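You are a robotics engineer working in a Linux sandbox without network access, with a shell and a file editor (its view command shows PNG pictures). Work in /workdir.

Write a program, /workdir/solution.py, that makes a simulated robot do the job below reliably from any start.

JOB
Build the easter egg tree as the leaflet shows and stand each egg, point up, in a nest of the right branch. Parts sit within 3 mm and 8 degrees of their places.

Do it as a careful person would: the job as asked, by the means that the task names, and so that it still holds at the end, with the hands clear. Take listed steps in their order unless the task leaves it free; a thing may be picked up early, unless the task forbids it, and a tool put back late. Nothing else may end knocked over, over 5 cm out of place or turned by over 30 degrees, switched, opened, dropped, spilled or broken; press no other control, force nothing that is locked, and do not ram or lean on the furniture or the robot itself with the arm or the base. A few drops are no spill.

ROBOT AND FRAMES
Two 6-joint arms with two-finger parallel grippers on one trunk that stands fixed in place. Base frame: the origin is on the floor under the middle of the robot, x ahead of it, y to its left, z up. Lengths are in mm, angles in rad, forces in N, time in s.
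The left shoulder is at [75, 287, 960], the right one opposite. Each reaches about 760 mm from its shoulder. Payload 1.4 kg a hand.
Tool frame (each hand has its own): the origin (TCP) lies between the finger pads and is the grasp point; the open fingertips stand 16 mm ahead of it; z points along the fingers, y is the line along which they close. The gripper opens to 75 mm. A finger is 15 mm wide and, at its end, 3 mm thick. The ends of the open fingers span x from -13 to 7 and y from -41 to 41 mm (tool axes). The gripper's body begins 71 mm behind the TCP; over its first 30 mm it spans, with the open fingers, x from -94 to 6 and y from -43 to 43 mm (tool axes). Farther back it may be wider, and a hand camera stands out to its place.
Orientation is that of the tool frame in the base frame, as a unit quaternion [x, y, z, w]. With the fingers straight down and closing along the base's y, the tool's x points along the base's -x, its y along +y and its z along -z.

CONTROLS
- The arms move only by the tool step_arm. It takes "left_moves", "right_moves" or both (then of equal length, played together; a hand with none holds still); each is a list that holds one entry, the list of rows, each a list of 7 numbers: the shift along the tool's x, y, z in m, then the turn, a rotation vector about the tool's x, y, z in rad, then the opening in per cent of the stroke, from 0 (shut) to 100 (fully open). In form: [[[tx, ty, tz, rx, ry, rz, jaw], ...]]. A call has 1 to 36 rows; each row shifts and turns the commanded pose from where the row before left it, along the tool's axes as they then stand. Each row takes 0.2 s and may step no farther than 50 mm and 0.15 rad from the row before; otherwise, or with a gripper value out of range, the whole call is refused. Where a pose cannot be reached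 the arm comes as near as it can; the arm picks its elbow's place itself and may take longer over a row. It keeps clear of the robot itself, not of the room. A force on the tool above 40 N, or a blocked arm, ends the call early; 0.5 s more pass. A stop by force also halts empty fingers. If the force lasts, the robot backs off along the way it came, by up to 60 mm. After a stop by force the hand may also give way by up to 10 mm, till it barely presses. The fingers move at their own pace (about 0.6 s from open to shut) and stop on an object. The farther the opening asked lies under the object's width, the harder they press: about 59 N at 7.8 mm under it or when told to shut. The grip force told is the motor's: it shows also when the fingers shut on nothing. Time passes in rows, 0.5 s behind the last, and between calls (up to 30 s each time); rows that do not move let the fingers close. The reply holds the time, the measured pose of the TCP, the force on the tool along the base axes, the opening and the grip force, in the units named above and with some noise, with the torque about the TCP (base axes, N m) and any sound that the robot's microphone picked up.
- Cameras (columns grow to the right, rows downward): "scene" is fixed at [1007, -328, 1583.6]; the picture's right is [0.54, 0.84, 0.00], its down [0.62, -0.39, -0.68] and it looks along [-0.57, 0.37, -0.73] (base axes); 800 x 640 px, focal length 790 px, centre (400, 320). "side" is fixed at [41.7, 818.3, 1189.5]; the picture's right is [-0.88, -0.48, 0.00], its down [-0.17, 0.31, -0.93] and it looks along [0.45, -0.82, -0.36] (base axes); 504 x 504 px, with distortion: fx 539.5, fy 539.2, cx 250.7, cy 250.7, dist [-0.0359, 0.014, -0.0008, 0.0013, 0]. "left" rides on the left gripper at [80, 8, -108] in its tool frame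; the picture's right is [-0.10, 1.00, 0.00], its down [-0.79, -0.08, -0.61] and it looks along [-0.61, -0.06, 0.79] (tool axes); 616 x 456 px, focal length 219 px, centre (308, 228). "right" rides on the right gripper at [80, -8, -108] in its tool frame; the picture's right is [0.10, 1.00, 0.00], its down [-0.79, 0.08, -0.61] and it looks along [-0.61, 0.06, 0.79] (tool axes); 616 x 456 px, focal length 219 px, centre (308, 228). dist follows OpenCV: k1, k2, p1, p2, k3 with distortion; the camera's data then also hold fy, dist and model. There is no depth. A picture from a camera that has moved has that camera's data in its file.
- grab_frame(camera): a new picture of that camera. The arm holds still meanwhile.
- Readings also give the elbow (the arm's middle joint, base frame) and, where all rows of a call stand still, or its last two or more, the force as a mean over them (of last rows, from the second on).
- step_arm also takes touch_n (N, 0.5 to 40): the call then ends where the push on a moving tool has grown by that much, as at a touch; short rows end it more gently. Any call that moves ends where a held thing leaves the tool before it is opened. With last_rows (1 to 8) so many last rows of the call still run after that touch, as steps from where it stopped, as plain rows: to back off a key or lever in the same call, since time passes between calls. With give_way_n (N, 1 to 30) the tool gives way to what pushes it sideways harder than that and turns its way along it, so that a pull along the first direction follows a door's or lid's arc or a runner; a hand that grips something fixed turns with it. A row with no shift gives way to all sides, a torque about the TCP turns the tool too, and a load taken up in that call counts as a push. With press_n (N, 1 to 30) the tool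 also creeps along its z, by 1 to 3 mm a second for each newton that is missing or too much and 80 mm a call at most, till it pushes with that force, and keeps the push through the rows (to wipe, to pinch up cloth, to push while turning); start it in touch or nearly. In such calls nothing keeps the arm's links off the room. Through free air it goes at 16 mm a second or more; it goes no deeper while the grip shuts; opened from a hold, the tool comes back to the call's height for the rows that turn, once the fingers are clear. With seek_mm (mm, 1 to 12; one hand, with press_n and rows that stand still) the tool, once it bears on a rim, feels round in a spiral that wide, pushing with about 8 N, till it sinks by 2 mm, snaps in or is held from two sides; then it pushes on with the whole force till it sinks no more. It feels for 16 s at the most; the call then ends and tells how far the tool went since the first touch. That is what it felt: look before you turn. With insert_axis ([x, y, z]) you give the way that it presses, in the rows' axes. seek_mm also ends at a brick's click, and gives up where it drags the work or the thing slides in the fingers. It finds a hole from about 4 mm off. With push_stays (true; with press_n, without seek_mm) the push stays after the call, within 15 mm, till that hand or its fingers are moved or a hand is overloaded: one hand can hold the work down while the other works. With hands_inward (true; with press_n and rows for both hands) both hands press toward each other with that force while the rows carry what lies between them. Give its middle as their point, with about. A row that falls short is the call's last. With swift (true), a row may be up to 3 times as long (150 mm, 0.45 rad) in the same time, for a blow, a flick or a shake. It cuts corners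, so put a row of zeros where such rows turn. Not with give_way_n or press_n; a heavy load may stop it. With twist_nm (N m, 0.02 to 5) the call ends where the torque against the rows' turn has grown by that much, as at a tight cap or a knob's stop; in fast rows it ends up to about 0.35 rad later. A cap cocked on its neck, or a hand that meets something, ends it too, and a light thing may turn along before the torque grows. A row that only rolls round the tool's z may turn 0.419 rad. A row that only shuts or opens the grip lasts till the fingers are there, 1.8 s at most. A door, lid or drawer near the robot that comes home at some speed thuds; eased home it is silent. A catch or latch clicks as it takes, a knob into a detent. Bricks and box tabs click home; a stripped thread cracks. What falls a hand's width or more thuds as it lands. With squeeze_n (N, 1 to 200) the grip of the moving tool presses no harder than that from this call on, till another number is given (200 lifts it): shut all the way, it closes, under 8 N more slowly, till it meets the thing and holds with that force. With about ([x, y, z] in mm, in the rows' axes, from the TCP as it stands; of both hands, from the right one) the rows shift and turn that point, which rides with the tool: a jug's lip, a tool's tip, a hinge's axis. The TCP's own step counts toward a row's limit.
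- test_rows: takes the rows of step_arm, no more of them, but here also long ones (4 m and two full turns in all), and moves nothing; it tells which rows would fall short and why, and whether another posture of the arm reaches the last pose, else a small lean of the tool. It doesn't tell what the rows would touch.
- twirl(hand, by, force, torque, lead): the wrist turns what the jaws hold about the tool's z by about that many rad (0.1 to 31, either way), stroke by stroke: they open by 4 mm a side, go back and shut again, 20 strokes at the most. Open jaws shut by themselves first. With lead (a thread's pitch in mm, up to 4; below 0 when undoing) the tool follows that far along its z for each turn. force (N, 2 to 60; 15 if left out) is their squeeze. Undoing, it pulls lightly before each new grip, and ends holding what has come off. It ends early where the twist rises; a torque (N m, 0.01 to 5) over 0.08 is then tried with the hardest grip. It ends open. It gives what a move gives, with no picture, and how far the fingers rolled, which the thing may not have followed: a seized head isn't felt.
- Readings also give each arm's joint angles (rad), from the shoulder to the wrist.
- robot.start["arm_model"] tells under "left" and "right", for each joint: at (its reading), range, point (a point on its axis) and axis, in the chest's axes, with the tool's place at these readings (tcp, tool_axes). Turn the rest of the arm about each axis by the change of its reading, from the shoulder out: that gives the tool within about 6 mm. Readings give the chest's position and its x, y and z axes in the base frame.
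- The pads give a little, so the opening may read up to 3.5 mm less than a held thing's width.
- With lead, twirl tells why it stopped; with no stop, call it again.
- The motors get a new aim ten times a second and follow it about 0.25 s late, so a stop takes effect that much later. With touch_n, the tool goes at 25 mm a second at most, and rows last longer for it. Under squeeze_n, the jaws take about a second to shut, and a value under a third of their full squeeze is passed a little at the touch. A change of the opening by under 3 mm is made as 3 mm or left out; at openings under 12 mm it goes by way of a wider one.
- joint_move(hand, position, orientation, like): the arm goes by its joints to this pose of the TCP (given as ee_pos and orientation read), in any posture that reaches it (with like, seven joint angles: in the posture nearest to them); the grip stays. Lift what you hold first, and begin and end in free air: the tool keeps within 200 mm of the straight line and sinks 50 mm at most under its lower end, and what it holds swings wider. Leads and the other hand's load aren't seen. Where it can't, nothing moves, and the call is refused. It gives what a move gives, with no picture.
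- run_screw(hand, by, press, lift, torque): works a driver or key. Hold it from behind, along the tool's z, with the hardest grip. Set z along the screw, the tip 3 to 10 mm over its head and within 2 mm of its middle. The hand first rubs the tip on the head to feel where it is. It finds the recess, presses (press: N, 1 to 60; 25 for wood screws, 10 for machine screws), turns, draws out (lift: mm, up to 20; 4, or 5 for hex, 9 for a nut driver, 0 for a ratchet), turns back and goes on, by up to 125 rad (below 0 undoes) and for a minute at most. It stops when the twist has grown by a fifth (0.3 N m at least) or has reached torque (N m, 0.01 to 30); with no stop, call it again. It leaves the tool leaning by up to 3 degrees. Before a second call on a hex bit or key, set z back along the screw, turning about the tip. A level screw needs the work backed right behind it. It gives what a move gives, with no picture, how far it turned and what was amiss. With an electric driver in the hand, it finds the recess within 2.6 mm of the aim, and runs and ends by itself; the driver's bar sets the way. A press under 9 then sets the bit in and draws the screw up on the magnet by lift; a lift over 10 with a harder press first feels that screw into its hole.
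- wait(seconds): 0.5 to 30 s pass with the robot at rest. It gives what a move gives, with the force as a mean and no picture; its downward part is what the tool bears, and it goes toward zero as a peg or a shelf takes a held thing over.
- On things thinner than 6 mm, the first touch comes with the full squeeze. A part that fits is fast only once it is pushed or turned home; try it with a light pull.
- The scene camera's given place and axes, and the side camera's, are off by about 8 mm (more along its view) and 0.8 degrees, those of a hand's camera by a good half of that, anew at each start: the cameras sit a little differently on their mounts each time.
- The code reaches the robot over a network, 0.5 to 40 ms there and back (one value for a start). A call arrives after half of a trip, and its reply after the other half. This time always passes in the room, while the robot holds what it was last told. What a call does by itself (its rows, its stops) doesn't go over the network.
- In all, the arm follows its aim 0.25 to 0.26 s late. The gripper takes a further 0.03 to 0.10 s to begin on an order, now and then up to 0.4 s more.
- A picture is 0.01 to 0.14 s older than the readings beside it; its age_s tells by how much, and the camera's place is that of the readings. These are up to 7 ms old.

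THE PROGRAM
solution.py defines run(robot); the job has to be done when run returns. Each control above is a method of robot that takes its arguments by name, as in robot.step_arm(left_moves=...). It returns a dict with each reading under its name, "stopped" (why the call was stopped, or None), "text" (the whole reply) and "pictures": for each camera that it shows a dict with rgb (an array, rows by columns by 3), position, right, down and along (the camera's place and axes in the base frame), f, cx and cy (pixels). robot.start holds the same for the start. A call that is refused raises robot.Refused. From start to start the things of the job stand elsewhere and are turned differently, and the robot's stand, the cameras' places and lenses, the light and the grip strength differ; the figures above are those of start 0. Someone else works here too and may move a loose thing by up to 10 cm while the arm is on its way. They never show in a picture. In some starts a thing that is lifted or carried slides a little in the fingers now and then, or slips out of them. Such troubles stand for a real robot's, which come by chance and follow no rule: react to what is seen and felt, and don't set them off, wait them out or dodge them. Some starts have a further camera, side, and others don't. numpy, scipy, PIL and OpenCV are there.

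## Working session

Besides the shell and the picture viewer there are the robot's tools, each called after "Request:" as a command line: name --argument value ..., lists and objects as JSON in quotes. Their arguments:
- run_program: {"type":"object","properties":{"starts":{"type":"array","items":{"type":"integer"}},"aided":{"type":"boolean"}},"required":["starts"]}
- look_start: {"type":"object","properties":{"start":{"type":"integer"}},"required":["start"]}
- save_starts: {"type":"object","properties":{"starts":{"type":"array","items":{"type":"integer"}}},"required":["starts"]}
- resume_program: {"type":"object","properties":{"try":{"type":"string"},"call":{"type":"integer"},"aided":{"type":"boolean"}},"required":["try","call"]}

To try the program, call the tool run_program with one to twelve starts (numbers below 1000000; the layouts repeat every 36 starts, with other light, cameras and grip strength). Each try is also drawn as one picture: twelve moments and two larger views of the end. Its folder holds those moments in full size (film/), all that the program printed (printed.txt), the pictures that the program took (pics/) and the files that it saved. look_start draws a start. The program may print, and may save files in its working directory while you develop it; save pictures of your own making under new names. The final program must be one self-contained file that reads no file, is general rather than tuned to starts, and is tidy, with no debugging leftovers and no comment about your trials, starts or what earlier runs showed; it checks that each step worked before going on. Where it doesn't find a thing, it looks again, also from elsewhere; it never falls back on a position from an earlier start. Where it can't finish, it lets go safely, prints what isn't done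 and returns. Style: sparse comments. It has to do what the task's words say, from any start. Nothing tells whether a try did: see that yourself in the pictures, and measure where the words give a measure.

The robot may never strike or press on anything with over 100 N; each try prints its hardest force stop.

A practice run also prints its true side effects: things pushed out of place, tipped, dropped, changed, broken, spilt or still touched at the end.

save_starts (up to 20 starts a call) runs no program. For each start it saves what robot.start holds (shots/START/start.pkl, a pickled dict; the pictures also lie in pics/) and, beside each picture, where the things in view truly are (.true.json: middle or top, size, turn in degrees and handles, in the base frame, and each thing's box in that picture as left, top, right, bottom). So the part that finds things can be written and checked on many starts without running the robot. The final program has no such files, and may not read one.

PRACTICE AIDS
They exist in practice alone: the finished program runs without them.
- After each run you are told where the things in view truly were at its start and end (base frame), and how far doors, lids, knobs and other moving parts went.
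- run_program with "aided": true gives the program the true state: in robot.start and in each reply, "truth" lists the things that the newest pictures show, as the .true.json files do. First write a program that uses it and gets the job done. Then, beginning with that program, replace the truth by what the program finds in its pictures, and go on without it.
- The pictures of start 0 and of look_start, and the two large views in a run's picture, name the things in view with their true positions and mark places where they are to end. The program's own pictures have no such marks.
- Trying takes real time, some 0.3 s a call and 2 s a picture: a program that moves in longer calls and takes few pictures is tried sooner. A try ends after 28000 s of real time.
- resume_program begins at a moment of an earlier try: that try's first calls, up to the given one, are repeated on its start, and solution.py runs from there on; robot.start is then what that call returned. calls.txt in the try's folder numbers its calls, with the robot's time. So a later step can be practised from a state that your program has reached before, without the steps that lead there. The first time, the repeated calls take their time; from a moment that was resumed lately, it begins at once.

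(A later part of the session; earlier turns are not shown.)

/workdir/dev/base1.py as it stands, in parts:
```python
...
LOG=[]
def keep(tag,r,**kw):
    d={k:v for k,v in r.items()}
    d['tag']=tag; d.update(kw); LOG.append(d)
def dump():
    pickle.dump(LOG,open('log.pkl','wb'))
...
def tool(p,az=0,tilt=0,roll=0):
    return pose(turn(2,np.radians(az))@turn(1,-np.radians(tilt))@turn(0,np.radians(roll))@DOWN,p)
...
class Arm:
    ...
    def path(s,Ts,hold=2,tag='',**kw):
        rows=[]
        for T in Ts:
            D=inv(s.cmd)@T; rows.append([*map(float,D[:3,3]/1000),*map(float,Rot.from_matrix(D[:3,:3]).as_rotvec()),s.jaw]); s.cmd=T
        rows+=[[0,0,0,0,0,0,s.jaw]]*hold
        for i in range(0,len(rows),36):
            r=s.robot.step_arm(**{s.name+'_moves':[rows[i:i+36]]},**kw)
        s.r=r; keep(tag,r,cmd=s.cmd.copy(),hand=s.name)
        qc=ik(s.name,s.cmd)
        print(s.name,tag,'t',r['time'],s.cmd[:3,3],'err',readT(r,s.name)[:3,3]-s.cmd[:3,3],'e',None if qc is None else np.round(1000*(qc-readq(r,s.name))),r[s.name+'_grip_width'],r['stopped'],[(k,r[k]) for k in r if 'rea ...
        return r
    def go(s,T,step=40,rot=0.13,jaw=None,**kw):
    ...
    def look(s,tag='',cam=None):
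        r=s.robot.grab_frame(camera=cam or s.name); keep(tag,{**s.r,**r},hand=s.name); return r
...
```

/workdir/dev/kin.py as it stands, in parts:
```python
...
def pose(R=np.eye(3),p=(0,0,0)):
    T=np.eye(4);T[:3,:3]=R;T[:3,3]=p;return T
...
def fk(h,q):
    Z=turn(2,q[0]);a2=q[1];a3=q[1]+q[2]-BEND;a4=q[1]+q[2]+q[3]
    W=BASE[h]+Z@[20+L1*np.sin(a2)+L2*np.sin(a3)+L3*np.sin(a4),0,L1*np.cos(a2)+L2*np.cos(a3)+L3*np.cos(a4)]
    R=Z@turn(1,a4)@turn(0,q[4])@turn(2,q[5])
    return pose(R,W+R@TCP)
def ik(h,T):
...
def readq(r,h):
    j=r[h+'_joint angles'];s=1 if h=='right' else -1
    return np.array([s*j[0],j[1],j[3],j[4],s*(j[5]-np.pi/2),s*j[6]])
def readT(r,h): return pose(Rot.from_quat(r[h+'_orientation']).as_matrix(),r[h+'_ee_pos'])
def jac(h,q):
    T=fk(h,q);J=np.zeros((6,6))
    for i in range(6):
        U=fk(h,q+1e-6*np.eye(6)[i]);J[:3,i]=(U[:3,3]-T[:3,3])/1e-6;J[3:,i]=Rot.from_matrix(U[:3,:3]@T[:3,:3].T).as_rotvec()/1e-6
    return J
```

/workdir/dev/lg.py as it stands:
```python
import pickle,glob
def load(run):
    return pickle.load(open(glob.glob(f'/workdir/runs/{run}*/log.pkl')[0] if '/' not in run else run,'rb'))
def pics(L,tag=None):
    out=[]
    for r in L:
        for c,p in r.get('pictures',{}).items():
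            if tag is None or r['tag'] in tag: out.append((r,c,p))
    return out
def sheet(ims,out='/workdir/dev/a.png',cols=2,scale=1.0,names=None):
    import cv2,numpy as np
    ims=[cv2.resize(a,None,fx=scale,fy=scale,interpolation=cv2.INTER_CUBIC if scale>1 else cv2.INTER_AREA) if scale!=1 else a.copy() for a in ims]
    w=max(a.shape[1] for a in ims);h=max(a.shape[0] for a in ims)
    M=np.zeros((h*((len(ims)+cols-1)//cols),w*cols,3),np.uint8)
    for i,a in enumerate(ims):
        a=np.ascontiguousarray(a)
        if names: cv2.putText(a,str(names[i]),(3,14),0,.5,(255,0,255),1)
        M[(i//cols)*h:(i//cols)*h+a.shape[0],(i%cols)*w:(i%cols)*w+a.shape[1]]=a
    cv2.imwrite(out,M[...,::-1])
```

```bash
cd /workdir; cat > dev/expA.py <<'EOF'
def run(robot):
    keep('start',robot.start)
    tr=robot.start['truth']
    B=np.array([o for o in tr if 'board' in o['name']][0]['centre']);B[2]=0
    rng=np.random.default_rng(int(B[0]+B[1]))
    import builtins
    h='right' if int(B[1])!=60 else 'left'
    A=Arm(robot,h);O=Arm(robot,'left' if h=='right' else 'right')
    O.go(tool([300,330 if h=='right' else -330,960],0,0))
    A.go(tool([A.cmd[0,3],A.cmd[1,3],950],0,0))
    A.go(tool(B+[10,-10 if h=='right' else 10,870],40 if h=='right' else -35,30),tag='go')
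    q0=readq(A.r,h)
    lag={1:np.array([6,25,12,18,14,16])*1e-3,-1:-np.array([6,25,25,18,14,16])*1e-3}
    def qpath(qs,hold,tag):
        r=A.path([fk(h,q) for q in qs],hold=hold,tag=tag);LOG[-1]['qs']=qs;return readq(r,h)
    def ramp(a,b,n): return [a+(b-a)*(i+1)/n for i in range(n)]
    q=q0.copy();qc=ik(h,A.cmd)
    for k in range(36):
        s=np.where(rng.random(6)<0.5+(q0-q)*15,1,-1)
        d=s*rng.uniform(.005,.035,6);t=q+d
        c=t+np.where(s>0,lag[1],lag[-1]);n=(1,2,5)[k%3]
        q=qpath(ramp(qc,c,n),2,'rand');LOG[-1].update(target=t,s=s,n=n);qc=c
        for i in range(6):
            if abs(d[i])>.015: lag[s[i]][i]+=.5*(c[i]-q[i]-lag[s[i]][i])
        if k<14: A.look('randpic')
    s=np.array([1,1,-1,1,1,1])
    for k in range(16):
        t=q0+rng.uniform(-.004,.004,6);n=(2,5)[k//8]
        c=t+np.where(s>0,lag[1],lag[-1]);b=t-s*.025+np.where(s<0,lag[1],lag[-1])
        q=qpath(ramp(qc,b,2)+[b]+ramp(b,c,n),2,'again');LOG[-1].update(target=t,s=s,n=n);qc=c
    mid=(lag[1]+lag[-1])/2
    qc=q+mid;q=qpath([qc],2,'centre')
    for i in (1,2,3,0,4):
        for sg in (1,-1):
            for d in (.012,.004,.004,.004,.008):
                qc=qc.copy();qc[i]=q[i]+sg*d+lag[sg][i];t=q.copy();t[i]+=sg*d
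                q=qpath([qc],1,'single');LOG[-1].update(target=t,i=i)
        qc=q+mid
    T=tool(B+[-30,-100 if h=='right' else 100,900],0,10)
    try:
        t0=A.r['time']
        r=robot.joint_move(hand=h,position=[float(v) for v in T[:3,3]],orientation=[float(v) for v in Rot.from_matrix(T[:3,:3]).as_quat()])
        print('JM',r['time']-t0,r['text'][:600],1000*(ik(h,T)-readq(r,h)))
        A.cmd=T;A.r=r
        A.path([],hold=2,tag='after_jm')
        for dz in (30,-30,30,-30): A.go(pose(A.cmd[:3,:3],A.cmd[:3,3]+[dz,dz,dz]),tag='after_jm')
    except Exception as e: print('JM',e)
    dump()
EOF
cat dev/kin.py dev/base1.py dev/expA.py | sed "s/^        print(s.name,tag,'t'/        if tag in('go','after_jm','centre'): print(s.name,tag,'t'/" > solution.py; python -c "import solution"; python - <<'EOF'
import json
for s in range(36):
    t=json.load(open(f'/workdir/shots/{s}/pics/000_scene.true.json'))['things']
    print(s,[o['centre'][:2] for o in t if 'board' in o['name']],end='; ')
EOF
```

```text
0 [[420.0, 60.0]]; 1 [[470.0, 10.0]]; 2 [[420.0, 60.0]]; 3 [[470.0, 110.0]]; 4 [[520.0, 60.0]]; 5 [[470.0, 10.0]]; 6 [[520.0, 60.0]]; 7 [[470.0, 60.0]]; 8 [[470.0, -40.0]]; 9 [[470.0, 110.0]]; 10 [[420.0, 60.0]]; 11 [[470.0, 160.0]]; 12 [[470.0, 10.0]]; 13 [[420.0, 10.0]]; 14 [[520.0, -40.0]]; 15 [[370.0, 160.0]]; 16 [[420.0, 110.0]]; 17 [[520.0, 60.0]]; 18 [[520.0, 110.0]]; 19 [[420.0, -40.0]]; 20 [[520.0, 110.0]]; 21 [[420.0, 160.0]]; 22 [[470.0, 60.0]]; 23 [[470.0, 10.0]]; 24 [[470.0, 10.0]]; 25 [[520.0, 60.0]]; 26 [[370.0, 60.0]]; 27 [[370.0, 160.0]]; 28 [[370.0, 110.0]]; 29 [[470.0, -40.0]]; 30 [[520.0, 60.0]]; 31 [[470.0, -40.0]]; 32 [[420.0, 160.0]]; 33 [[470.0, -40.0]]; 34 [[370.0, 160.0]]; 35 [[370.0, 10.0]]; 
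```

Request:
run_program --starts '[0,1,6,3]' --aided true

```text
start 0: the program ran to its end; ended at 151 s after 126 calls; force stops 0; side effects: none; picture: runs/005_start0/film.png
truly, at the start (base frame, mm): trunk piece middle [317.0, -25.0, 783.0], turned 142.0 degrees; long branch middle [520.0, 285.0, 760.0], turned -90.0 degrees; red easter egg middle [520.0, -115.0, 779.0], turned -90.0 degrees; red easter egg middle [440.0, -115.0, 779.0], turned -90.0 degrees; trunk piece middle [340.0, -127.0, 783.0], turned -90.0 degrees; middle branch middle [440.0, 285.0, 760.0], turned -90.0 degrees; blue easter egg middle [520.0, -190.0, 779.0], turned -90.0 degrees; blue easter egg middle [440.0, -190.0, 779.0], turned -90.0 degrees; trunk piece middle [340.0, -189.0, 783.0], turned -90.0 degrees; short branch middle [360.0, 285.0, 760.0], turned -90.0 degrees; yellow easter egg middle [520.0, -265.0, 779.0], turned -90.0 degrees; yellow easter egg middle [440.0, -265.0, 779.0], turned -90.0 degrees; wooden bird middle [340.0, -260.0, 782.0], turned -90.0 degrees; egg tree foot middle [440.0, 60.0, 773.0], turned -90.0 degrees; pale work board middle [420.0, 60.0, 750.0], turned -90.0 degrees
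truly, at the end (base frame, mm): trunk piece middle [317.0, -25.0, 783.0], turned 142.0 degrees; long branch middle [520.0, 285.0, 760.0], turned -90.0 degrees; red easter egg middle [520.0, -115.0, 779.0], turned -90.0 degrees; red easter egg middle [440.0, -115.0, 779.0], turned -90.0 degrees; trunk piece middle [340.0, -127.0, 783.0], turned -90.0 degrees; middle branch middle [440.0, 285.0, 760.0], turned -90.0 degrees; blue easter egg middle [520.0, -190.0, 779.0], turned -90.0 degrees; blue easter egg middle [440.0, -190.0, 779.0], turned -90.0 degrees; trunk piece middle [340.0, -189.0, 783.0], turned -90.0 degrees; short branch middle [360.0, 285.0, 760.0], turned -90.0 degrees; yellow easter egg middle [520.0, -265.0, 779.0], turned -90.0 degrees; yellow easter egg middle [440.0, -265.0, 779.0], turned -90.0 degrees; wooden bird middle [340.0, -260.0, 782.0], turned -90.0 degrees; egg tree foot middle [440.0, 60.0, 773.0], turned -90.0 degrees; pale work board middle [420.0, 60.0, 750.0], turned -90.0 degrees; egg tree leaflet middle [774.0, 13.0, 873.0], turned -86.0 degrees
left go t 5.7 [430.  70. 870.] err [ 0.5 -1.   9.8] e [  5.  18.  13. -22.  13.  13.] 74.9 None []
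left centre t 96.3 [433.24  68.69 882.65] err [-2.24  0.71 -3.05] e [ 2. -2. -6.  0.  1.  2.] 74.9 None []
JM 1.0 time: 144.3
left_ee_pos: [398.5, 156.7, 892.0]
left_orientation: [0.029, 0.994, -0.011, 0.103]
left_contact_force: [-3.1, 1.3, -2.7]
left_wrist_torque: [-0.08, -0.05, -0.09]
left_grip_width: 74.9
left_gripper_force: 0.1
left_joint angles: [0.386, 0.379, 0.0, 1.709, 0.853, 1.621, 0.323]
left_elbow: [169.1, 256.1, 1205.0]
right_ee_pos: [297.6, -330.7, 959.5]
right_orientation: [-0.004, 1.0, 0.002, -0.006]
right_contact_force: [0.5, -1.1, 1.0]
right_wrist_torque: [0.01, 0.01, 0.0]
right_grip_width: 74.9
right_gripper_force: 0.1
right_joint angles: [-0.108, 0.058, 0.0, 1.85, 1.246, 1.569, -0.115]
 [ -0.05  -9.59 -20.15  68.41 -15.23 -57.74]
left after_jm t 145.2 [390. 160. 900.] err [-3.9  0.3 -7.9] e [ -2. -10. -20.  12. -13. -11.] 74.9 None []
left after_jm t 146.6 [420. 190. 930.] err [-0.3  0.4  2. ] e [ -2.  17. -15.  12.   1.  11.] 74.9 None []
left after_jm t 147.9 [390. 160. 900.] err [-1.7 -0.5 -4.1] e [ -2. -25.  17. -20. -13. -11.] 74.9 None []
left after_jm t 149.2 [420. 190. 930.] err [-1.5 -1.2  1.8] e [  4.  17. -17.  11.   1.  15.] 74.9 None []
left after_jm t 150.6 [390. 160. 900.] err [-1.  -0.4 -4.1] e [ -2. -25.  17. -18. -13. -11.] 74.9 None []

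start 1: the program ran to its end; ended at 152 s after 126 calls; force stops 0; side effects: none; picture: runs/005_start1/film.png
truly, at the start (base frame, mm): trunk piece middle [372.0, -49.0, 783.0], turned 93.0 degrees; long branch middle [570.0, 235.0, 760.0], turned -90.0 degrees; red easter egg middle [570.0, -165.0, 779.0], turned -90.0 degrees; red easter egg middle [490.0, -165.0, 779.0], turned -90.0 degrees; trunk piece middle [324.0, -83.0, 783.0], turned -68.0 degrees; middle branch middle [490.0, 235.0, 760.0], turned -90.0 degrees; blue easter egg middle [570.0, -240.0, 779.0], turned -90.0 degrees; blue easter egg middle [490.0, -240.0, 779.0], turned -90.0 degrees; trunk piece middle [390.0, -239.0, 783.0], turned -90.0 degrees; short branch middle [350.0, 228.0, 760.0], turned -69.0 degrees; yellow easter egg middle [570.0, -315.0, 779.0], turned -90.0 degrees; yellow easter egg middle [490.0, -315.0, 779.0], turned -90.0 degrees; wooden bird middle [390.0, -310.0, 782.0], turned -90.0 degrees; pale work board middle [470.0, 10.0, 750.0], turned -90.0 degrees; egg tree foot middle [490.0, 10.0, 773.0], turned -90.0 degrees
truly, at the end (base frame, mm): trunk piece middle [372.0, -49.0, 783.0], turned 93.0 degrees; long branch middle [570.0, 235.0, 760.0], turned -90.0 degrees; red easter egg middle [570.0, -165.0, 779.0], turned -90.0 degrees; red easter egg middle [490.0, -165.0, 779.0], turned -90.0 degrees; trunk piece middle [324.0, -83.0, 783.0], turned -68.0 degrees; middle branch middle [490.0, 235.0, 760.0], turned -90.0 degrees; blue easter egg middle [570.0, -240.0, 779.0], turned -90.0 degrees; blue easter egg middle [490.0, -240.0, 779.0], turned -90.0 degrees; trunk piece middle [390.0, -239.0, 783.0], turned -90.0 degrees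; short branch middle [350.0, 228.0, 760.0], turned -69.0 degrees; yellow easter egg middle [570.0, -315.0, 779.0], turned -90.0 degrees; yellow easter egg middle [490.0, -315.0, 779.0], turned -90.0 degrees; wooden bird middle [390.0, -310.0, 782.0], turned -90.0 degrees; egg tree foot middle [490.0, 10.0, 773.0], turned -90.0 degrees; pale work board middle [470.0, 10.0, 750.0], turned -90.0 degrees; egg tree leaflet middle [801.0, 19.0, 873.0], turned -93.0 degrees
right go t 8.9 [480.  -0. 870.] err [-6.4 -6.2  2.1] e [ -1.  20. -19. -23. -10.  15.] 75.0 None []
right centre t 98.8 [477.46  -4.3  876.68] err [-1.76 -2.   -2.98] e [ 0. -2. -5. -3. -3. -1.] 75.0 None []
JM 0.9000000000000057 time: 146.1
left_ee_pos: [298.8, 330.3, 958.3]
left_orientation: [-0.002, 1.0, 0.004, -0.006]
left_contact_force: [1.4, 1.0, 0.3]
left_wrist_torque: [0.02, 0.04, 0.0]
left_grip_width: 75.0
left_gripper_force: 0.1
left_joint angles: [-0.103, 0.061, 0.0, 1.85, 1.241, 1.58, -0.098]
left_elbow: [96.0, 304.0, 1224.0]
right_ee_pos: [447.9, -84.8, 895.3]
right_orientation: [-0.037, 0.994, 0.017, 0.104]
right_contact_force: [-4.3, -2.5, -2.3]
right_wrist_torque: [0.17, -0.03, 0.09]
right_grip_width: 75.0
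right_gripper_force: 0.0
right_joint angles: [0.49, 0.668, 0.0, 1.251, 1.018, 1.632, 0.41]
right_e [ -0.78   3.38 -23.42  70.22  20.49  72.89]
right after_jm t 147.1 [440. -90. 900.] err [-3.3 -0.6 -4.8] e [  0.   3. -23.  15.  10.  15.] 75.0 None []
right after_jm t 148.4 [470. -60. 930.] err [ 0.8 -1.8  6.5] e [  7.  27. -24.  16.  10.  16.] 75.0 None []
right after_jm t 149.7 [440. -90. 900.] err [-5.2  5.1 -7.2] e [-14. -24.  10. -13.   6.  -9.] 75.0 None []
right after_jm t 151.0 [470. -60. 930.] err [ 0.5 -1.9  6. ] e [  7.  26. -24.  15.  10.  14.] 75.0 None []
right after_jm t 152.4 [440. -90. 900.] err [-3.5  4.9 -6.3] e [-10. -27.  18. -19.   6.  -9.] 75.0 None []

start 6: the program crashed; ended at 10 s after 10 calls; force stops 0; side effects: none; picture: runs/005_start6/film.png
truly, at the start (base frame, mm): trunk piece middle [414.0, -13.0, 783.0], turned -32.0 degrees; long branch middle [620.0, 285.0, 760.0], turned -90.0 degrees; red easter egg middle [620.0, -115.0, 779.0], turned -90.0 degrees; red easter egg middle [540.0, -115.0, 779.0], turned -90.0 degrees; trunk piece middle [440.0, -127.0, 783.0], turned -90.0 degrees; middle branch middle [540.0, 285.0, 760.0], turned -90.0 degrees; blue easter egg middle [620.0, -190.0, 779.0], turned -90.0 degrees; blue easter egg middle [540.0, -190.0, 779.0], turned -90.0 degrees; trunk piece middle [440.0, -189.0, 783.0], turned -90.0 degrees; short branch middle [460.0, 285.0, 760.0], turned -90.0 degrees; yellow easter egg middle [620.0, -265.0, 779.0], turned -90.0 degrees; yellow easter egg middle [540.0, -265.0, 779.0], turned -90.0 degrees; wooden bird middle [440.0, -260.0, 782.0], turned -90.0 degrees; pale work board middle [520.0, 60.0, 750.0], turned -90.0 degrees; egg tree foot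 middle [540.0, 60.0, 773.0], turned -90.0 degrees
truly, at the end (base frame, mm): trunk piece middle [414.0, -13.0, 783.0], turned -32.0 degrees; long branch middle [620.0, 285.0, 760.0], turned -90.0 degrees; red easter egg middle [620.0, -115.0, 779.0], turned -90.0 degrees; red easter egg middle [540.0, -115.0, 779.0], turned -90.0 degrees; trunk piece middle [440.0, -127.0, 783.0], turned -90.0 degrees; middle branch middle [540.0, 285.0, 760.0], turned -90.0 degrees; blue easter egg middle [620.0, -190.0, 779.0], turned -90.0 degrees; blue easter egg middle [540.0, -190.0, 779.0], turned -90.0 degrees; trunk piece middle [440.0, -189.0, 783.0], turned -90.0 degrees; short branch middle [460.0, 285.0, 760.0], turned -90.0 degrees; yellow easter egg middle [620.0, -265.0, 779.0], turned -90.0 degrees; yellow easter egg middle [540.0, -265.0, 779.0], turned -90.0 degrees; wooden bird middle [440.0, -260.0, 782.0], turned -90.0 degrees; egg tree foot middle [540.0, 60.0, 773.0], turned -90.0 degrees; pale work board middle [520.0, 60.0, 750.0], turned -90.0 degrees; egg tree leaflet middle [824.0, 139.0, 873.0], turned -91.0 degrees
left go t 5.7 [530.  70. 870.] err [-7.6  5.7  1.9] e [ -1.  26. -29. -13.  15.  19.] 74.9 None []
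Traceback (most recent call last):
  File "solution.py", line 99, in run
    q=qpath(ramp(qc,c,n),2,'rand');LOG[-1].update(target=t,s=s,n=n);qc=c
  File "solution.py", line 92, in qpath
    r=A.path([fk(h,q) for q in qs],hold=hold,tag=tag);LOG[-1]['qs']=qs;return readq(r,h)
  File "solution.py", line 59, in path
    r=s.robot.step_arm(**{s.name+'_moves':[rows[i:i+36]]},**kw)
Refused: row 1 steps farther than a row can; nothing moved

start 3: the program crashed; ended at 18 s after 16 calls; force stops 0; side effects: none; picture: runs/005_start3/film.png
truly, at the start (base frame, mm): trunk piece middle [390.0, -15.0, 783.0], turned -90.0 degrees; long branch middle [570.0, 335.0, 760.0], turned -90.0 degrees; red easter egg middle [570.0, -65.0, 779.0], turned -90.0 degrees; red easter egg middle [490.0, -65.0, 779.0], turned -90.0 degrees; trunk piece middle [343.0, 17.0, 783.0], turned -84.0 degrees; middle branch middle [490.0, 335.0, 760.0], turned -90.0 degrees; blue easter egg middle [570.0, -140.0, 779.0], turned -90.0 degrees; blue easter egg middle [490.0, -140.0, 779.0], turned -90.0 degrees; trunk piece middle [390.0, -139.0, 783.0], turned -90.0 degrees; short branch middle [410.0, 335.0, 760.0], turned -90.0 degrees; yellow easter egg middle [570.0, -215.0, 779.0], turned -90.0 degrees; yellow easter egg middle [490.0, -215.0, 779.0], turned -90.0 degrees; wooden bird middle [390.0, -210.0, 782.0], turned -90.0 degrees; egg tree foot middle [490.0, 110.0, 773.0], turned -90.0 degrees; pale work board middle [470.0, 110.0, 750.0], turned -90.0 degrees
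truly, at the end (base frame, mm): trunk piece middle [390.0, -15.0, 783.0], turned -90.0 degrees; long branch middle [570.0, 335.0, 760.0], turned -90.0 degrees; red easter egg middle [570.0, -65.0, 779.0], turned -90.0 degrees; red easter egg middle [490.0, -65.0, 779.0], turned -90.0 degrees; trunk piece middle [343.0, 17.0, 783.0], turned -84.0 degrees; middle branch middle [490.0, 335.0, 760.0], turned -90.0 degrees; blue easter egg middle [570.0, -140.0, 779.0], turned -90.0 degrees; blue easter egg middle [490.0, -140.0, 779.0], turned -90.0 degrees; trunk piece middle [390.0, -139.0, 783.0], turned -90.0 degrees; short branch middle [410.0, 335.0, 760.0], turned -90.0 degrees; yellow easter egg middle [570.0, -215.0, 779.0], turned -90.0 degrees; yellow easter egg middle [490.0, -215.0, 779.0], turned -90.0 degrees; wooden bird middle [390.0, -210.0, 782.0], turned -90.0 degrees; egg tree foot middle [490.0, 110.0, 773.0], turned -90.0 degrees; pale work board middle [470.0, 110.0, 750.0], turned -90.0 degrees; egg tree leaflet middle [821.0, 103.0, 873.0], turned -100.0 degrees
right go t 8.6 [480. 100. 870.] err [-6.8 -3.5  7. ] e [  0.  23. -14. -28.  12.   7.] 75.0 None []
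Traceback (most recent call last):
  File "solution.py", line 99, in run
    q=qpath(ramp(qc,c,n),2,'rand');LOG[-1].update(target=t,s=s,n=n);qc=c
  File "solution.py", line 92, in qpath
    r=A.path([fk(h,q) for q in qs],hold=hold,tag=tag);LOG[-1]['qs']=qs;return readq(r,h)
  File "solution.py", line 59, in path
    r=s.robot.step_arm(**{s.name+'_moves':[rows[i:i+36]]},**kw)
Refused: row 1 steps farther than a row can; nothing moved
```

```bash
cd /workdir/dev; cat > t5.py <<'EOF'
from kin import *; from lg import *
np.set_printoptions(precision=1,suppress=True,linewidth=200)
for run in ('005_start0','005_start1'):
    L=load(run);print(run)
    R=[r for r in L if r['tag']=='rand']
    E=np.array([r['qs'][-1]-readq(r,r['hand']) for r in R])*1e3;S=np.array([r['s'] for r in R]);N=np.array([r['n'] for r in R])
    for i in range(6):
        print(i,' | '.join(f"n{n} s{s}: "+' '.join('%.0f'%v for v in E[(S[:,i]==s)&(N==n),i]) for s in (1,-1) for n in (1,5)))
    for r in L:
        if r['tag']=='again': print('again',r['n'],(r['qs'][-1]-readq(r,r['hand']))*1e3)
    prev=None
    for r in L:
        if r['tag'] in('single','centre'):
            q=readq(r,r['hand'])
            if r['tag']=='single' and run[-1]=='1' and r['i'] in (1,2,0): print(r['i'],'want %.1f'%((r['target']-prev)[r['i']]*1e3),(q-prev)*1e3,'e %.1f'%((r['qs'][-1]-q)[r['i']]*1e3))
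            prev=q
EOF
python t5.py
```

```text
005_start0
0 n1 s1: 1 6 4 6 3 6 3 5 5 | n5 s1: 8 3 6 5 5 8 | n1 s-1: -8 -4 -6 | n5 s-1: -9 -8 -10 -8 -8 -5
1 n1 s1: 18 11 17 19 15 19 18 | n5 s1: 15 20 18 21 | n1 s-1: -21 -27 -25 -26 -32 | n5 s-1: -25 -28 -31 -30 -29 -26 -29 -32
2 n1 s1: 17 18 18 23 14 | n5 s1: 15 24 23 18 16 23 13 | n1 s-1: -24 -13 -19 -24 -23 -22 -24 | n5 s-1: -15 -13 -18 -20 -24
3 n1 s1: 13 18 14 11 16 16 16 | n5 s1: 19 8 11 16 15 | n1 s-1: -22 -23 -19 -17 -20 | n5 s-1: -25 -28 -21 -22 -17 -27 -16
4 n1 s1: 6 14 8 12 14 9 | n5 s1: 7 12 16 14 | n1 s-1: -15 -16 -11 -17 -16 -10 | n5 s-1: -18 -11 -14 -18 -13 -18 -11 -18
5 n1 s1: 9 8 11 14 14 10 13 10 14 11 | n5 s1: 10 12 8 14 | n1 s-1: -12 -13 | n5 s-1: -12 -10 -12 -10 -14 -13 -13 -11
again 2 [  7.4  18.7 -23.5  17.9  13.5  11. ]
again 2 [  5.6  22.7 -27.7  18.4  12.2   9.6]
again 2 [  4.8  19.2 -24.2  17.8  12.9  12.3]
again 2 [  7.   19.3 -20.4  15.   14.6  11.2]
again 2 [  7.3  18.  -22.9  18.3  11.4  12.3]
again 2 [  5.3  15.8 -15.8   9.3  13.4  11.5]
again 2 [  3.   19.4 -18.8  15.2  13.3  10.6]
again 2 [  7.6  12.8 -14.4   7.8  14.1  11. ]
again 5 [  8.2  16.4 -21.2  14.1  13.3  14.1]
again 5 [  8.2  20.1 -26.9  17.9  13.2  12.6]
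again 5 [  6.8  21.1 -28.4  21.9  14.8  13.7]
again 5 [  7.6  18.4 -19.9  11.   11.1  12.5]
again 5 [  7.9  22.5 -26.1  18.4  14.2  13.1]
again 5 [  7.5  19.3 -22.1  13.4  12.1  11.8]
again 5 [  6.8  22.1 -23.6  14.5  12.4  12.4]
again 5 [  5.1  18.  -24.9  17.5  11.9  12.3]
005_start1
0 n1 s1: 9 9 8 8 7 7 9 7 | n5 s1: 10 10 9 8 7 | n1 s-1: -10 -5 -5 -8 | n5 s-1: -8 -10 -8 -10 -10 -8 -10
1 n1 s1: 21 24 24 25 28 27 21 | n5 s1: 22 25 | n1 s-1: -33 -32 -28 -35 -32 | n5 s-1: -32 -35 -33 -32 -34 -28 -31 -31 -34 -29
2 n1 s1: 17 14 13 20 9 15 | n5 s1: 19 11 17 14 11 8 12 | n1 s-1: -23 -20 -28 -16 -21 -30 | n5 s-1: -26 -19 -28 -22 -23
3 n1 s1: 18 17 16 17 11 18 20 | n5 s1: 14 12 16 23 10 | n1 s-1: -19 -17 -14 -20 -18 | n5 s-1: -17 -14 -13 -18 -18 -18 -15
4 n1 s1: 15 13 11 10 11 | n5 s1: 8 8 8 9 | n1 s-1: -17 -13 -10 -15 -10 -11 -11 | n5 s-1: -13 -12 -12 -13 -14 -14 -14 -16
5 n1 s1: 11 13 14 12 14 14 13 19 16 | n5 s1: 14 15 11 12 | n1 s-1: -15 -20 -17 | n5 s-1: -13 -12 -16 -15 -15 -12 -17 -17
again 2 [  4.9  27.8 -28.8  17.9   5.9  13. ]
again 2 [  5.1  24.8 -24.   14.5  11.7  11.6]
again 2 [  8.2  23.3 -22.5  15.9  16.4  13.3]
again 2 [  3.5  30.5 -29.6  20.1   5.   13.2]
again 2 [  5.8  27.1 -27.2  17.4  10.8  11.3]
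again 2 [  5.7  25.  -21.1  17.4   7.9  14.5]
again 2 [  3.4  28.6 -30.1  25.3   7.8  10.6]
again 2 [  4.1  24.  -19.6  10.9   5.6   8. ]
again 5 [  6.7  24.5 -26.5  21.2  10.8  12.1]
again 5 [  8.6  24.3 -25.1  18.   10.6  14.6]
again 5 [  8.3  27.3 -29.7  21.   10.3  12.7]
again 5 [  9.1  22.6 -24.2  16.1  12.6  16.5]
again 5 [  7.4  29.7 -32.4  23.5  11.7  13.1]
again 5 [  8.   23.5 -20.4  10.5   9.6  13.8]
again 5 [  8.3  26.2 -25.9  17.6   7.8  14.4]
again 5 [  8.6  24.1 -23.2  15.6  11.3  14.3]
1 want 12.0 [ 0. 14.  0.  0.  0.  0.] e 21.9
1 want 4.0 [0. 0. 2. 0. 0. 0.] e 27.9
1 want 4.0 [0. 0. 0. 0. 0. 0.] e 27.9
1 want 4.0 [0. 0. 0. 0. 0. 0.] e 27.9
1 want 8.0 [0. 4. 0. 0. 0. 0.] e 27.9
1 want -12.0 [  0. -13.  -2.   0.   0.   0.] e -30.8
1 want -4.0 [0. 0. 0. 0. 0. 0.] e -35.8
1 want -4.0 [0. 0. 0. 0. 0. 0.] e -35.8
1 want -4.0 [0. 0. 0. 0. 0. 0.] e -35.8
1 want -8.0 [  0. -14.   0.   0.   0.   2.] e -25.8
2 want 12.0 [-2.  2. 11.  0. -2. -2.] e 14.5
2 want 4.0 [0. 0. 5. 0. 0. 0.] e 12.5
2 want 4.0 [2. 0. 7. 0. 2. 0.] e 10.5
2 want 4.0 [-2.  0. 12.  0.  0.  0.] e 5.5
2 want 8.0 [2. 0. 9. 0. 0. 0.] e 12.5
2 want -12.0 [ -2.   0. -14.   0.  -2.   2.] e -21.0
2 want -4.0 [  0.   0. -11.   0.   2.   0.] e -16.0
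2 want -4.0 [ 2.  0. -7.  0.  0.  0.] e -20.0
2 want -4.0 [ 0.  0. -7.  0.  0.  0.] e -20.0
2 want -8.0 [ 0.  0. -3.  0.  0.  0.] e -28.0
0 want 12.0 [ 9.  0.  0.  0. -2.  0.] e 10.1
0 want 4.0 [0. 0. 0. 0. 0. 0.] e 11.1
0 want 4.0 [1. 0. 0. 0. 0. 0.] e 10.1
0 want 4.0 [0. 0. 0. 0. 2. 0.] e 11.1
0 want 8.0 [ 4.  0.  0.  0. -2.  0.] e 11.1
0 want -12.0 [-16.   0.   0.   0.   0.   0.] e -5.0
0 want -4.0 [-7.  0.  0.  0.  0. -2.] e -6.0
0 want -4.0 [-5.  0.  0.  0.  0.  0.] e -8.0
0 want -4.0 [-5.  0.  0.  0.  0.  0.] e -8.0
0 want -8.0 [-11.   0.   0.   0.   2.   2.] e -6.0
```

```bash
cd /workdir/dev; cat > t5.py <<'EOF'
from kin import *; from lg import *
np.set_printoptions(precision=1,suppress=True,linewidth=200)
def Q(r): return ik(r['hand'],readT(r,r['hand']))
for run in ('005_start0','005_start1'):
    L=load(run);print(run)
    for r in L:
        if r['tag']=='again':
            T=readT(r,r['hand']);C=r['cmd']
            print('again',r['n'],(r['qs'][-1]-Q(r))*1e3,(Q(r)-readq(r,r['hand']))*1e3,C[:3,3]-T[:3,3],Rot.from_matrix(C[:3,:3]@T[:3,:3].T).as_rotvec()*1e3, (r['target']-L[0].get('x',0))[1:4]*1e3)
    prev=None
    for r in L:
        if r['tag'] in('single','centre'):
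            q=Q(r);p=readT(r,r['hand'])[:3,3]
            if r['tag']=='single' and run[-1]=='1' and r['i'] in (1,2,0): print(r['i'],(q-prev)*1e3,'e %.1f'%((r['qs'][-1]-q)[r['i']]*1e3),p-pp,r[r['hand']+'_orientation'])
            prev=q;pp=p
EOF
python t5.py
```

```text
005_start0
again 2 [  7.9  18.7 -24.8  19.1  15.   11.8] [-0.6 -0.   1.3 -1.2 -1.5 -0.9] [ 2.6  0.2 -1.5] [ 0.7 14.5 -9.8] [ 385.9 1814.2  408.1]
again 2 [  4.9  22.3 -29.4  21.3  12.2   9.6] [ 0.7  0.3  1.7 -2.9  0.   0.1] [ 2.7 -1.1 -1.7] [ 2.4 14.9 -9.5] [ 382.9 1812.1  413.7]
again 2 [  4.3  19.7 -25.8  18.8  11.8  12.4] [ 0.4 -0.5  1.5 -1.   1.1 -0.1] [ 2.4 -0.9 -1.6] [  3.   12.6 -12.3] [ 381.4 1811.5  413. ]
again 2 [  6.6  17.9 -20.8  14.3  15.6  11.6] [ 0.4  1.4  0.4  0.7 -1.  -0.4] [ 2.1 -0.4 -2.1] [ -0.7  13.6 -11.3] [ 386.5 1815.4  408.3]
again 2 [  6.6  19.  -25.2  19.1  10.1  12.6] [ 0.7 -1.1  2.3 -0.8  1.2 -0.3] [ 2.9  0.3 -1.5] [ 4.6 12.  -9.4] [ 380.2 1812.8  409.5]
again 2 [  5.5  17.1 -17.1  11.   14.1  10.4] [-0.3 -1.2  1.3 -1.7 -0.7  1.1] [ 1.7 -0.4 -2.6] [ -0.4  12.9 -10.5] [ 387.  1818.9  409.5]
again 2 [  3.7  18.3 -19.1  12.8  13.1  11.6] [-0.7  1.1  0.3  2.4  0.2 -1. ] [ 1.5 -1.  -2.6] [  1.4  13.  -12.9] [ 386.6 1817.   413.5]
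again 2 [  7.2  11.8 -13.5   6.4  14.4  13. ] [ 0.4  1.  -0.9  1.4 -0.3 -2. ] [ 2.4  0.1 -1.2] [ -2.8   6.8 -11.3] [ 382.  1818.4  406.1]
again 5 [  8.   18.1 -20.6  13.6  15.4  14.4] [ 0.2 -1.8 -0.6  0.5 -2.1 -0.4] [ 2.6  0.2 -2.2] [  0.6  12.4 -12.2] [ 382.6 1813.5  407.3]
again 5 [  7.4  22.2 -28.5  19.9  11.3  12.5] [ 0.8 -2.   1.7 -2.   1.9  0.1] [ 3.5  0.1 -1.9] [ 3.8 13.2 -9.1] [ 386.4 1815.9  413.1]
again 5 [  7.1  21.4 -26.1  18.1  15.3  14.8] [-0.3 -0.3 -2.4  3.8 -0.4 -1.1] [ 2.9 -0.3 -2.1] [  2.1  14.  -13.4] [ 380.3 1813.3  406.1]
again 5 [  7.3  19.  -17.7   9.7  12.5  12.7] [ 0.3 -0.5 -2.2  1.3 -1.4 -0.2] [ 2.6  0.4 -3.1] [ 1.7 11.5 -9.9] [ 384.7 1815.8  411.2]
again 5 [  7.3  21.6 -26.3  18.   12.4  13.1] [ 0.7  1.   0.2  0.4  1.8 -0. ] [ 3.2  0.  -2.1] [  3.3  13.3 -10.3] [ 382.7 1815.6  411.7]
again 5 [  7.8  20.  -22.2  15.5  14.6  12.2] [-0.3 -0.7  0.1 -2.2 -2.4 -0.4] [ 2.5  0.2 -2.6] [  1.3  14.6 -10. ] [ 386.5 1817.6  410.6]
again 5 [  6.4  21.4 -23.8  13.4  11.9  11.3] [0.4 0.7 0.2 1.1 0.4 1.1] [ 3.2 -0.4 -2.5] [ 1.7 11.6 -9.3] [ 381.3 1814.1  412.8]
again 5 [  5.   18.2 -25.1  16.9  11.1  11.5] [ 0.1 -0.2  0.2  0.6  0.8  0.8] [ 2.8 -0.8 -1. ] [  1.8  10.2 -10.5] [ 384.2 1812.8  407.8]
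005_start1
again 2 [  5.5  26.6 -27.5  18.1   7.   14. ] [-0.6  1.2 -1.3 -0.1 -1.1 -1. ] [-0.1  2.6 -5.6] [ -9.8  14.5 -10.2] [ 680.9 1378.2  581.1]
again 2 [  5.7  23.5 -24.   14.6  10.1  11.5] [-0.6  1.3  0.  -0.   1.6  0.1] [ 0.2  2.3 -4.9] [-11.2   9.7  -9.2] [ 677.9 1376.1  586.7]
again 2 [  7.   22.5 -21.1  14.6  14.9  13.5] [ 1.2  0.8 -1.4  1.2  1.5 -0.2] [-0.4  1.8 -5.3] [-15.    9.4 -11.9] [ 676.4 1375.5  586. ]
again 2 [  3.7  32.2 -31.9  24.3   4.7  12.8] [-0.1 -1.7  2.2 -4.2  0.4  0.4] [-0.3  1.8 -7.4] [-12.8  21.5  -9.8] [ 681.5 1379.4  581.3]
again 2 [  6.   26.6 -24.9  17.3  10.9  10.9] [-0.2  0.5 -2.2  0.  -0.1  0.4] [-0.3  1.9 -6.3] [-14.7  13.2  -8.8] [ 675.2 1376.8  582.5]
again 2 [  5.9  24.4 -20.3  17.3   8.4  14.2] [-0.1  0.6 -0.8  0.1 -0.5  0.3] [-1.5  1.6 -6.7] [-13.2  17.3 -10.6] [ 682.  1382.9  582.5]
again 2 [  3.1  28.6 -29.6  26.3   5.4  10.4] [ 0.3 -0.  -0.5 -1.   2.4  0.1] [-0.7  0.9 -6.5] [-14.7  21.   -8.6] [ 681.6 1381.   586.5]
again 2 [  3.1  23.7 -18.2   8.9   6.5   9. ] [ 1.   0.2 -1.4  2.  -1.  -1. ] [ 0.4  1.4 -6.4] [-9.7 11.1 -7.9] [ 677.  1382.4  579.1]
again 5 [  5.6  25.5 -26.3  19.7   7.9  11.2] [ 1.1 -1.  -0.2  1.4  2.9  0.9] [-0.5  2.1 -5.6] [-12.4  14.8  -8. ] [ 677.6 1377.5  580.3]
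again 5 [  8.4  23.  -23.6  16.1  10.5  15. ] [ 0.3  1.3 -1.5  1.9  0.1 -0.4] [-1.   3.2 -4.9] [-11.   11.6  -9.8] [ 681.4 1379.9  586.1]
again 5 [  6.8  28.7 -32.1  22.6   7.6  11.6] [ 1.5 -1.5  2.4 -1.6  2.7  1.1] [-0.3  3.1 -5.5] [-12.1  15.4  -7. ] [ 675.3 1377.3  579.1]
again 5 [ 10.   22.8 -22.7  14.8  13.3  16.4] [-0.8 -0.2 -1.5  1.3 -0.8  0.1] [-1.2  3.5 -5. ] [-12.2  10.2 -10.8] [ 679.7 1379.8  584.2]
again 5 [  8.1  30.3 -35.   26.5  11.1  14.9] [-0.7 -0.7  2.6 -3.   0.6 -1.8] [-0.6  3.2 -5.6] [-15.1  16.7 -10.3] [ 677.7 1379.6  584.7]
again 5 [  8.2  22.1 -17.5   8.4   7.3  13.9] [-0.2  1.4 -2.9  2.   2.3 -0.1] [-1.2  3.5 -5.8] [-7.7 11.  -7.5] [ 681.5 1381.6  583.6]
again 5 [  8.9  25.9 -25.6  17.1   8.1  14.7] [-0.6  0.4 -0.3  0.5 -0.2 -0.3] [-1.3  3.8 -5.7] [-10.4  14.5  -7.9] [ 676.3 1378.1  585.8]
again 5 [  7.9  25.6 -26.   17.4  10.5  15.6] [ 0.7 -1.5  2.8 -1.8  0.8 -1.3] [-0.7  3.1 -5.5] [-11.5  13.2 -10.8] [ 679.2 1376.8  580.8]
1 [-1.5 14.5  0.6 -0.8 -4.3 -1.1] e 22.7 [-1.  -0.8 -7.2] [-0.34, 0.908, 0.079, 0.233]
1 [-0.5 -0.   0.4 -0.4 -0.2 -0.4] e 28.7 [ 0.1 -0.2 -0.1] [-0.34, 0.908, 0.079, 0.233]
1 [ 0.7  0.4 -0.3  0.2  2.7  2. ] e 28.3 [ 0.   0.  -0.1] [-0.339, 0.908, 0.078, 0.233]
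1 [-0.2 -0.   0.8 -0.8 -0.1 -0.2] e 28.3 [ 0.  -0.1 -0.2] [-0.339, 0.908, 0.078, 0.233]
1 [ 1.1  3.9 -3.8  3.7 -0.9 -0.6] e 28.4 [-0.5  0.5 -1. ] [-0.34, 0.908, 0.078, 0.231]
1 [ -0.8 -13.2   3.2  -2.4   1.    0.3] e -30.2 [1.  0.  5.6] [-0.339, 0.907, 0.079, 0.237]
1 [ 0.2 -0.1 -1.1  1.2  0.1  0.2] e -35.1 [0.  0.1 0.3] [-0.339, 0.907, 0.079, 0.237]
1 [ 0.1  0.4 -1.4  1.1  0.   0. ] e -35.5 [0.1 0.1 0.2] [-0.339, 0.907, 0.079, 0.237]
1 [ 0.5  0.3 -2.1  1.8  0.3  0.5] e -35.7 [0.  0.3 0.4] [-0.339, 0.907, 0.079, 0.237]
1 [ -1.1 -12.7  -0.3  -0.2  -1.7  -1.9] e -27.1 [1.2 0.4 6.3] [-0.339, 0.905, 0.081, 0.243]
2 [-0.3  0.2 12.3 -1.2  1.5  0.6] e 14.1 [-2.5 -2.2 -4. ] [-0.339, 0.907, 0.079, 0.238]
2 [-0.1  1.   4.6  0.5 -1.3  0.9] e 12.6 [-1.4 -0.7 -2. ] [-0.339, 0.908, 0.079, 0.235]
2 [ 0.6 -1.3  8.7 -3.5 -1.2 -1.1] e 8.8 [-1.6 -0.6 -1.9] [-0.34, 0.908, 0.079, 0.233]
2 [-0.9  1.4  8.6  5.   0.2  0.2] e 7.2 [-2.9 -2.6 -3.8] [-0.34, 0.91, 0.077, 0.226]
2 [ 1.8 -0.1 10.4 -1.3  2.8  1.7] e 12.8 [-2.6 -1.2 -3.1] [-0.34, 0.911, 0.075, 0.222]
2 [ -2.   -1.8 -13.   -0.7  -3.4  -2.4] e -21.7 [3.8 2.  5. ] [-0.34, 0.909, 0.078, 0.229]
2 [  0.4   1.1 -11.6   1.8   0.5   1.6] e -16.1 [2.3 1.8 3. ] [-0.339, 0.908, 0.079, 0.233]
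2 [ 1.  -1.4 -4.2 -4.7  0.9  0.2] e -23.0 [1.8 1.7 2.4] [-0.339, 0.907, 0.08, 0.238]
2 [ -0.3   2.1 -11.6   5.3   0.7  -1.1] e -18.4 [1.8 0.9 2.3] [-0.339, 0.906, 0.08, 0.24]
2 [ 0.9 -0.8 -2.7 -3.2 -0.1  0.3] e -26.7 [1.  1.3 1.5] [-0.339, 0.905, 0.081, 0.243]
0 [ 8.4 -1.1  0.9 -0.7  0.1 -0.9] e 9.5 [-2.5  3.5  0.3] [-0.34, 0.898, 0.087, 0.264]
0 [ 0.2  0.2 -0.4  0.2  0.1  0.1] e 10.3 [0.  0.1 0. ] [-0.34, 0.898, 0.087, 0.264]
0 [ 0.3 -0.1  0.2 -0.1  0.2  0.3] e 10.0 [-0.1  0.1  0. ] [-0.34, 0.898, 0.087, 0.264]
0 [ 0.8 -0.2  0.4 -0.5 -1.9 -0.6] e 10.2 [-0.4  0.6  0. ] [-0.341, 0.898, 0.088, 0.264]
0 [ 1.9  1.7 -3.5  3.5 -2.4 -1.4] e 12.4 [-0.7  1.1  0. ] [-0.343, 0.898, 0.089, 0.263]
0 [-13.5  -0.5   1.4  -1.4   2.9   0.8] e -6.2 [ 4.3 -6.1 -0.1] [-0.336, 0.9, 0.086, 0.264]
0 [-6.9  0.2 -0.2  0.5 -0.1 -0.3] e -7.2 [ 2.  -3.  -0.1] [-0.333, 0.901, 0.085, 0.264]
0 [-6.7  0.9 -2.1  1.8  0.  -0.1] e -7.5 [ 2.1 -2.8  0.1] [-0.33, 0.902, 0.084, 0.264]
0 [-4.3 -0.  -0.1  0.3 -1.   0.6] e -8.2 [ 1.1 -1.7  0. ] [-0.328, 0.903, 0.084, 0.264]
0 [-11.2  -0.3   1.1  -1.5   1.2  -0.3] e -6.0 [ 3.4 -5.  -0.1] [-0.323, 0.905, 0.082, 0.265]
```

```bash
cd /workdir/dev; cat > t5.py <<'EOF'
from kin import *; from lg import *
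from scipy.optimize import least_squares
np.set_printoptions(precision=2,suppress=True,linewidth=200)
def Q(r):
    h=r['hand'];q=readq(r,h);T=readT(r,h);J=jac(h,q);F=fk(h,q)
    d=np.r_[T[:3,3]-F[:3,3],Rot.from_matrix(T[:3,:3]@F[:3,:3].T).as_rotvec()]
    W=np.r_[[1/.1]*3,[1/.0007]*3];A=J*W[:,None]
    return q+np.linalg.solve(A.T@A+np.eye(6)/.001**2,A.T@(W*d))
for run in ('005_start0','005_start1'):
    L=load(run);print(run)
    R=[r for r in L if r['tag']=='again']
    C=np.array([r['qs'][-1] for r in R])*1e3;q=np.array([Q(r) for r in R])*1e3
    C-=C.mean(0);q-=q.mean(0)
    K=np.linalg.lstsq(C,q,rcond=None)[0];print(K.T,(q-C@K).std(0),(q-C).std(0))
    P=np.array([r['cmd'][:3,3] for r in R]);p=np.array([readT(r,r['hand'])[:3,3] for r in R])
    print('cart',(P-p).std(0))
    print(np.c_[C[:,1:4],q[:,1:4],P,(p-P)-(p-P).mean(0)])
print(R[0]['text'])
EOF
python t5.py
```

```text
005_start0
[[ 0.83  0.15 -0.18  0.32  0.25 -0.13]
 [ 0.51  0.75  0.76 -0.4   0.25 -0.  ]
 [-0.11  0.2  -0.41  0.36 -0.02 -0.21]
 [ 0.11 -0.42  1.44  0.86  0.04  0.29]
 [ 0.43 -0.27  0.13  0.28  1.11 -0.11]
 [ 0.24  0.16  0.07  0.14  0.04  0.88]] [0.88 1.57 2.48 2.21 0.8  0.89] [1.26 2.41 3.98 3.61 1.28 1.18]
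cart [0.51 0.47 0.55]
[[  2.08  -0.71  -2.05   2.8    0.54  -4.83 434.24  70.45 877.15  -0.04  -0.39  -0.48]
 [ -0.96  -2.88   3.54  -3.66   2.44  -0.66 433.52  69.95 878.65  -0.12   0.82  -0.28]
 [ -2.46  -3.45   2.9   -2.6   -1.29   0.44 433.46  68.99 879.52   0.24   0.67  -0.45]
 [  2.72   0.43  -1.86   3.64  -1.22  -1.11 432.54  68.62 876.51   0.46   0.14   0.07]
 [ -3.64  -2.08  -0.64  -2.95  -0.8   -3.17 434.08  69.1  879.86  -0.28  -0.54  -0.49]
 [  3.22   3.99  -0.63   5.82  -2.81   5.01 431.07  69.09 875.09   0.93   0.18   0.58]
 [  2.81   2.03   3.34   3.21  -0.84   4.85 431.06  69.51 875.55   1.14   0.76   0.62]
 [ -1.8    3.44  -4.09   5.04  -4.92   3.96 432.29  68.38 877.64   0.21  -0.31  -0.87]
 [ -1.25  -1.4   -2.84  -0.18  -3.52  -1.22 433.85  68.53 878.83  -0.05  -0.47   0.15]
 [  2.52   0.94   3.     0.23   5.25   0.07 432.08  70.27 876.05  -0.88  -0.3   -0.17]
 [ -3.5   -1.64  -4.02  -6.53   3.54  -9.02 432.97  66.16 879.96  -0.27   0.11   0.12]
 [  0.83   0.89   1.09   0.53  -3.12   5.63 432.6   69.98 876.92  -0.    -0.62   1.06]
 [ -1.11   0.67   1.51  -3.74   4.44  -1.33 432.46  69.52 877.76  -0.56  -0.26   0.12]
 [  2.71   2.69   0.48   2.15   1.35   1.34 432.23  70.54 875.61   0.07  -0.48   0.56]
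 [ -2.52  -0.78   2.61  -5.02   0.64   4.12 433.1   69.89 878.72  -0.6    0.18   0.46]
 [  0.34  -2.14  -2.36   1.25   0.31  -4.08 433.84  68.55 878.37  -0.24   0.52  -0.99]]
005_start1
[[ 0.67  0.2  -0.05 -0.2   0.02  0.12]
 [ 1.12  0.49  0.66  0.36  0.58 -0.16]
 [-1.72  0.77 -0.5  -0.2  -0.72  0.46]
 [ 2.33 -1.13  1.56  0.87  0.57 -0.56]
 [-0.69  0.54 -0.   -0.57  0.56  0.42]
 [-0.25 -0.33  0.16 -0.11  0.01  1.13]] [1.75 1.55 2.68 2.72 1.59 1.66] [1.96 2.37 3.77 4.17 2.69 1.94]
cart [0.52 0.85 0.67]
[[  2.08  -0.71  -2.05   0.85   2.04  -2.82 472.67  -1.46 866.03  -0.46  -0.15  -0.23]
 [ -0.96  -2.88   3.54   1.16  -4.13   6.66 472.92  -2.43 867.8   -0.81   0.22  -0.9 ]
 [ -2.46  -3.45   2.9    0.32  -6.67   4.99 473.82  -2.9  868.76  -0.21   0.69  -0.46]
 [  2.72   0.43  -1.86  -2.44   4.24  -5.67 473.98  -4.   865.34  -0.26   0.69   1.56]
 [ -3.64  -2.08  -0.64  -4.95  -1.62  -0.95 474.03  -2.28 869.17  -0.31   0.57   0.54]
 [  3.22   3.99  -0.63   4.38  -0.73  -0.47 473.05  -5.1  863.88   0.96   0.89   0.92]
 [  2.81   2.03   3.34   0.02   5.98  -4.9  472.6   -5.01 864.41   0.11   1.6    0.69]
 [ -1.8    3.44  -4.09  -0.31  -2.57   3.5  474.19  -4.22 866.76  -0.97   1.11   0.64]
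 [ -1.25  -1.4   -2.84  -1.    -0.26  -5.29 474.49  -2.79 867.94  -0.07   0.38  -0.24]
 [  2.52   0.94   3.     4.61   0.57   3.27 472.13  -3.62 864.92   0.39  -0.69  -0.92]
 [ -3.5   -1.64  -4.02  -5.54   3.2   -7.16 476.53  -4.67 869.21  -0.31  -0.64  -0.31]
 [  0.83   0.89   1.09   3.4   -0.91   3.12 472.64  -3.26 865.9    0.57  -1.04  -0.8 ]
 [ -1.11   0.67   1.51  -4.64   8.04  -5.03 473.12  -3.64 866.9   -0.    -0.66  -0.2 ]
 [  2.71   2.69   0.48   5.38  -3.21   7.9  472.03  -3.36 864.47   0.58  -1.05   0.03]
 [ -2.52  -0.78   2.61  -2.76  -0.34   2.97 472.93  -2.91 867.96   0.68  -1.3   -0.06]
 [  0.34  -2.14  -2.36   1.52  -3.63  -0.13 474.39  -2.69 867.36   0.13  -0.62  -0.26]]
time: 64.0
left_ee_pos: [299.1, 330.6, 957.9]
left_orientation: [-0.003, 1.0, 0.004, -0.009]
left_contact_force: [1.3, 0.1, 1.0]
left_mean force: [2.04, 0.0, 0.3]
left_wrist_torque: [0.05, 0.05, 0.06]
left_grip_width: 75.0
left_gripper_force: 0.0
left_joint angles: [-0.103, 0.066, 0.0, 1.847, 1.244, 1.581, -0.094]
left_elbow: [96.9, 304.1, 1223.0]
right_ee_pos: [472.8, -4.1, 871.6]
right_orientation: [-0.339, 0.907, 0.08, 0.237]
right_contact_force: [-7.9, -5.1, -1.3]
right_mean force: [-6.22, -5.23, -0.93]
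right_wrist_torque: [0.05, -0.05, 0.09]
right_grip_width: 75.0
right_gripper_force: 0.1
right_joint angles: [0.62, 0.677, 0.0, 1.384, 0.576, 1.541, -0.087]
right_elbow: [211.1, -192.1, 1165.8]
right joints allow a turn about the tool's z of: [2.094, -1.92]
chest position: [0.0, -0.0, 960.1]
chest axes: [[1.0, 0.0, 0.0], [0.0, 1.0, 0.0], [0.0, 0.0, 1.0]]
```

```bash
cd /workdir/dev; cat > t6.py <<'EOF'
from lg import *
L=load('004_start2')
P=pics(L,['grip_side','grip_front','shut','35'])
ims=[p['rgb'] for r,c,p in P]
print([(r['tag'],c) for r,c,p in P])
sheet([ims[0][0:300,108:508],ims[1][0:300,108:508],ims[3][156:456,108:508],pics(L,['foot0'])[0][2]['rgb'][156:456,108:508]],scale=1.6)
EOF
python t6.py
```

```text
[('grip_side', 'left'), ('grip_front', 'left'), ('shut', 'right'), ('35', 'right')]
```

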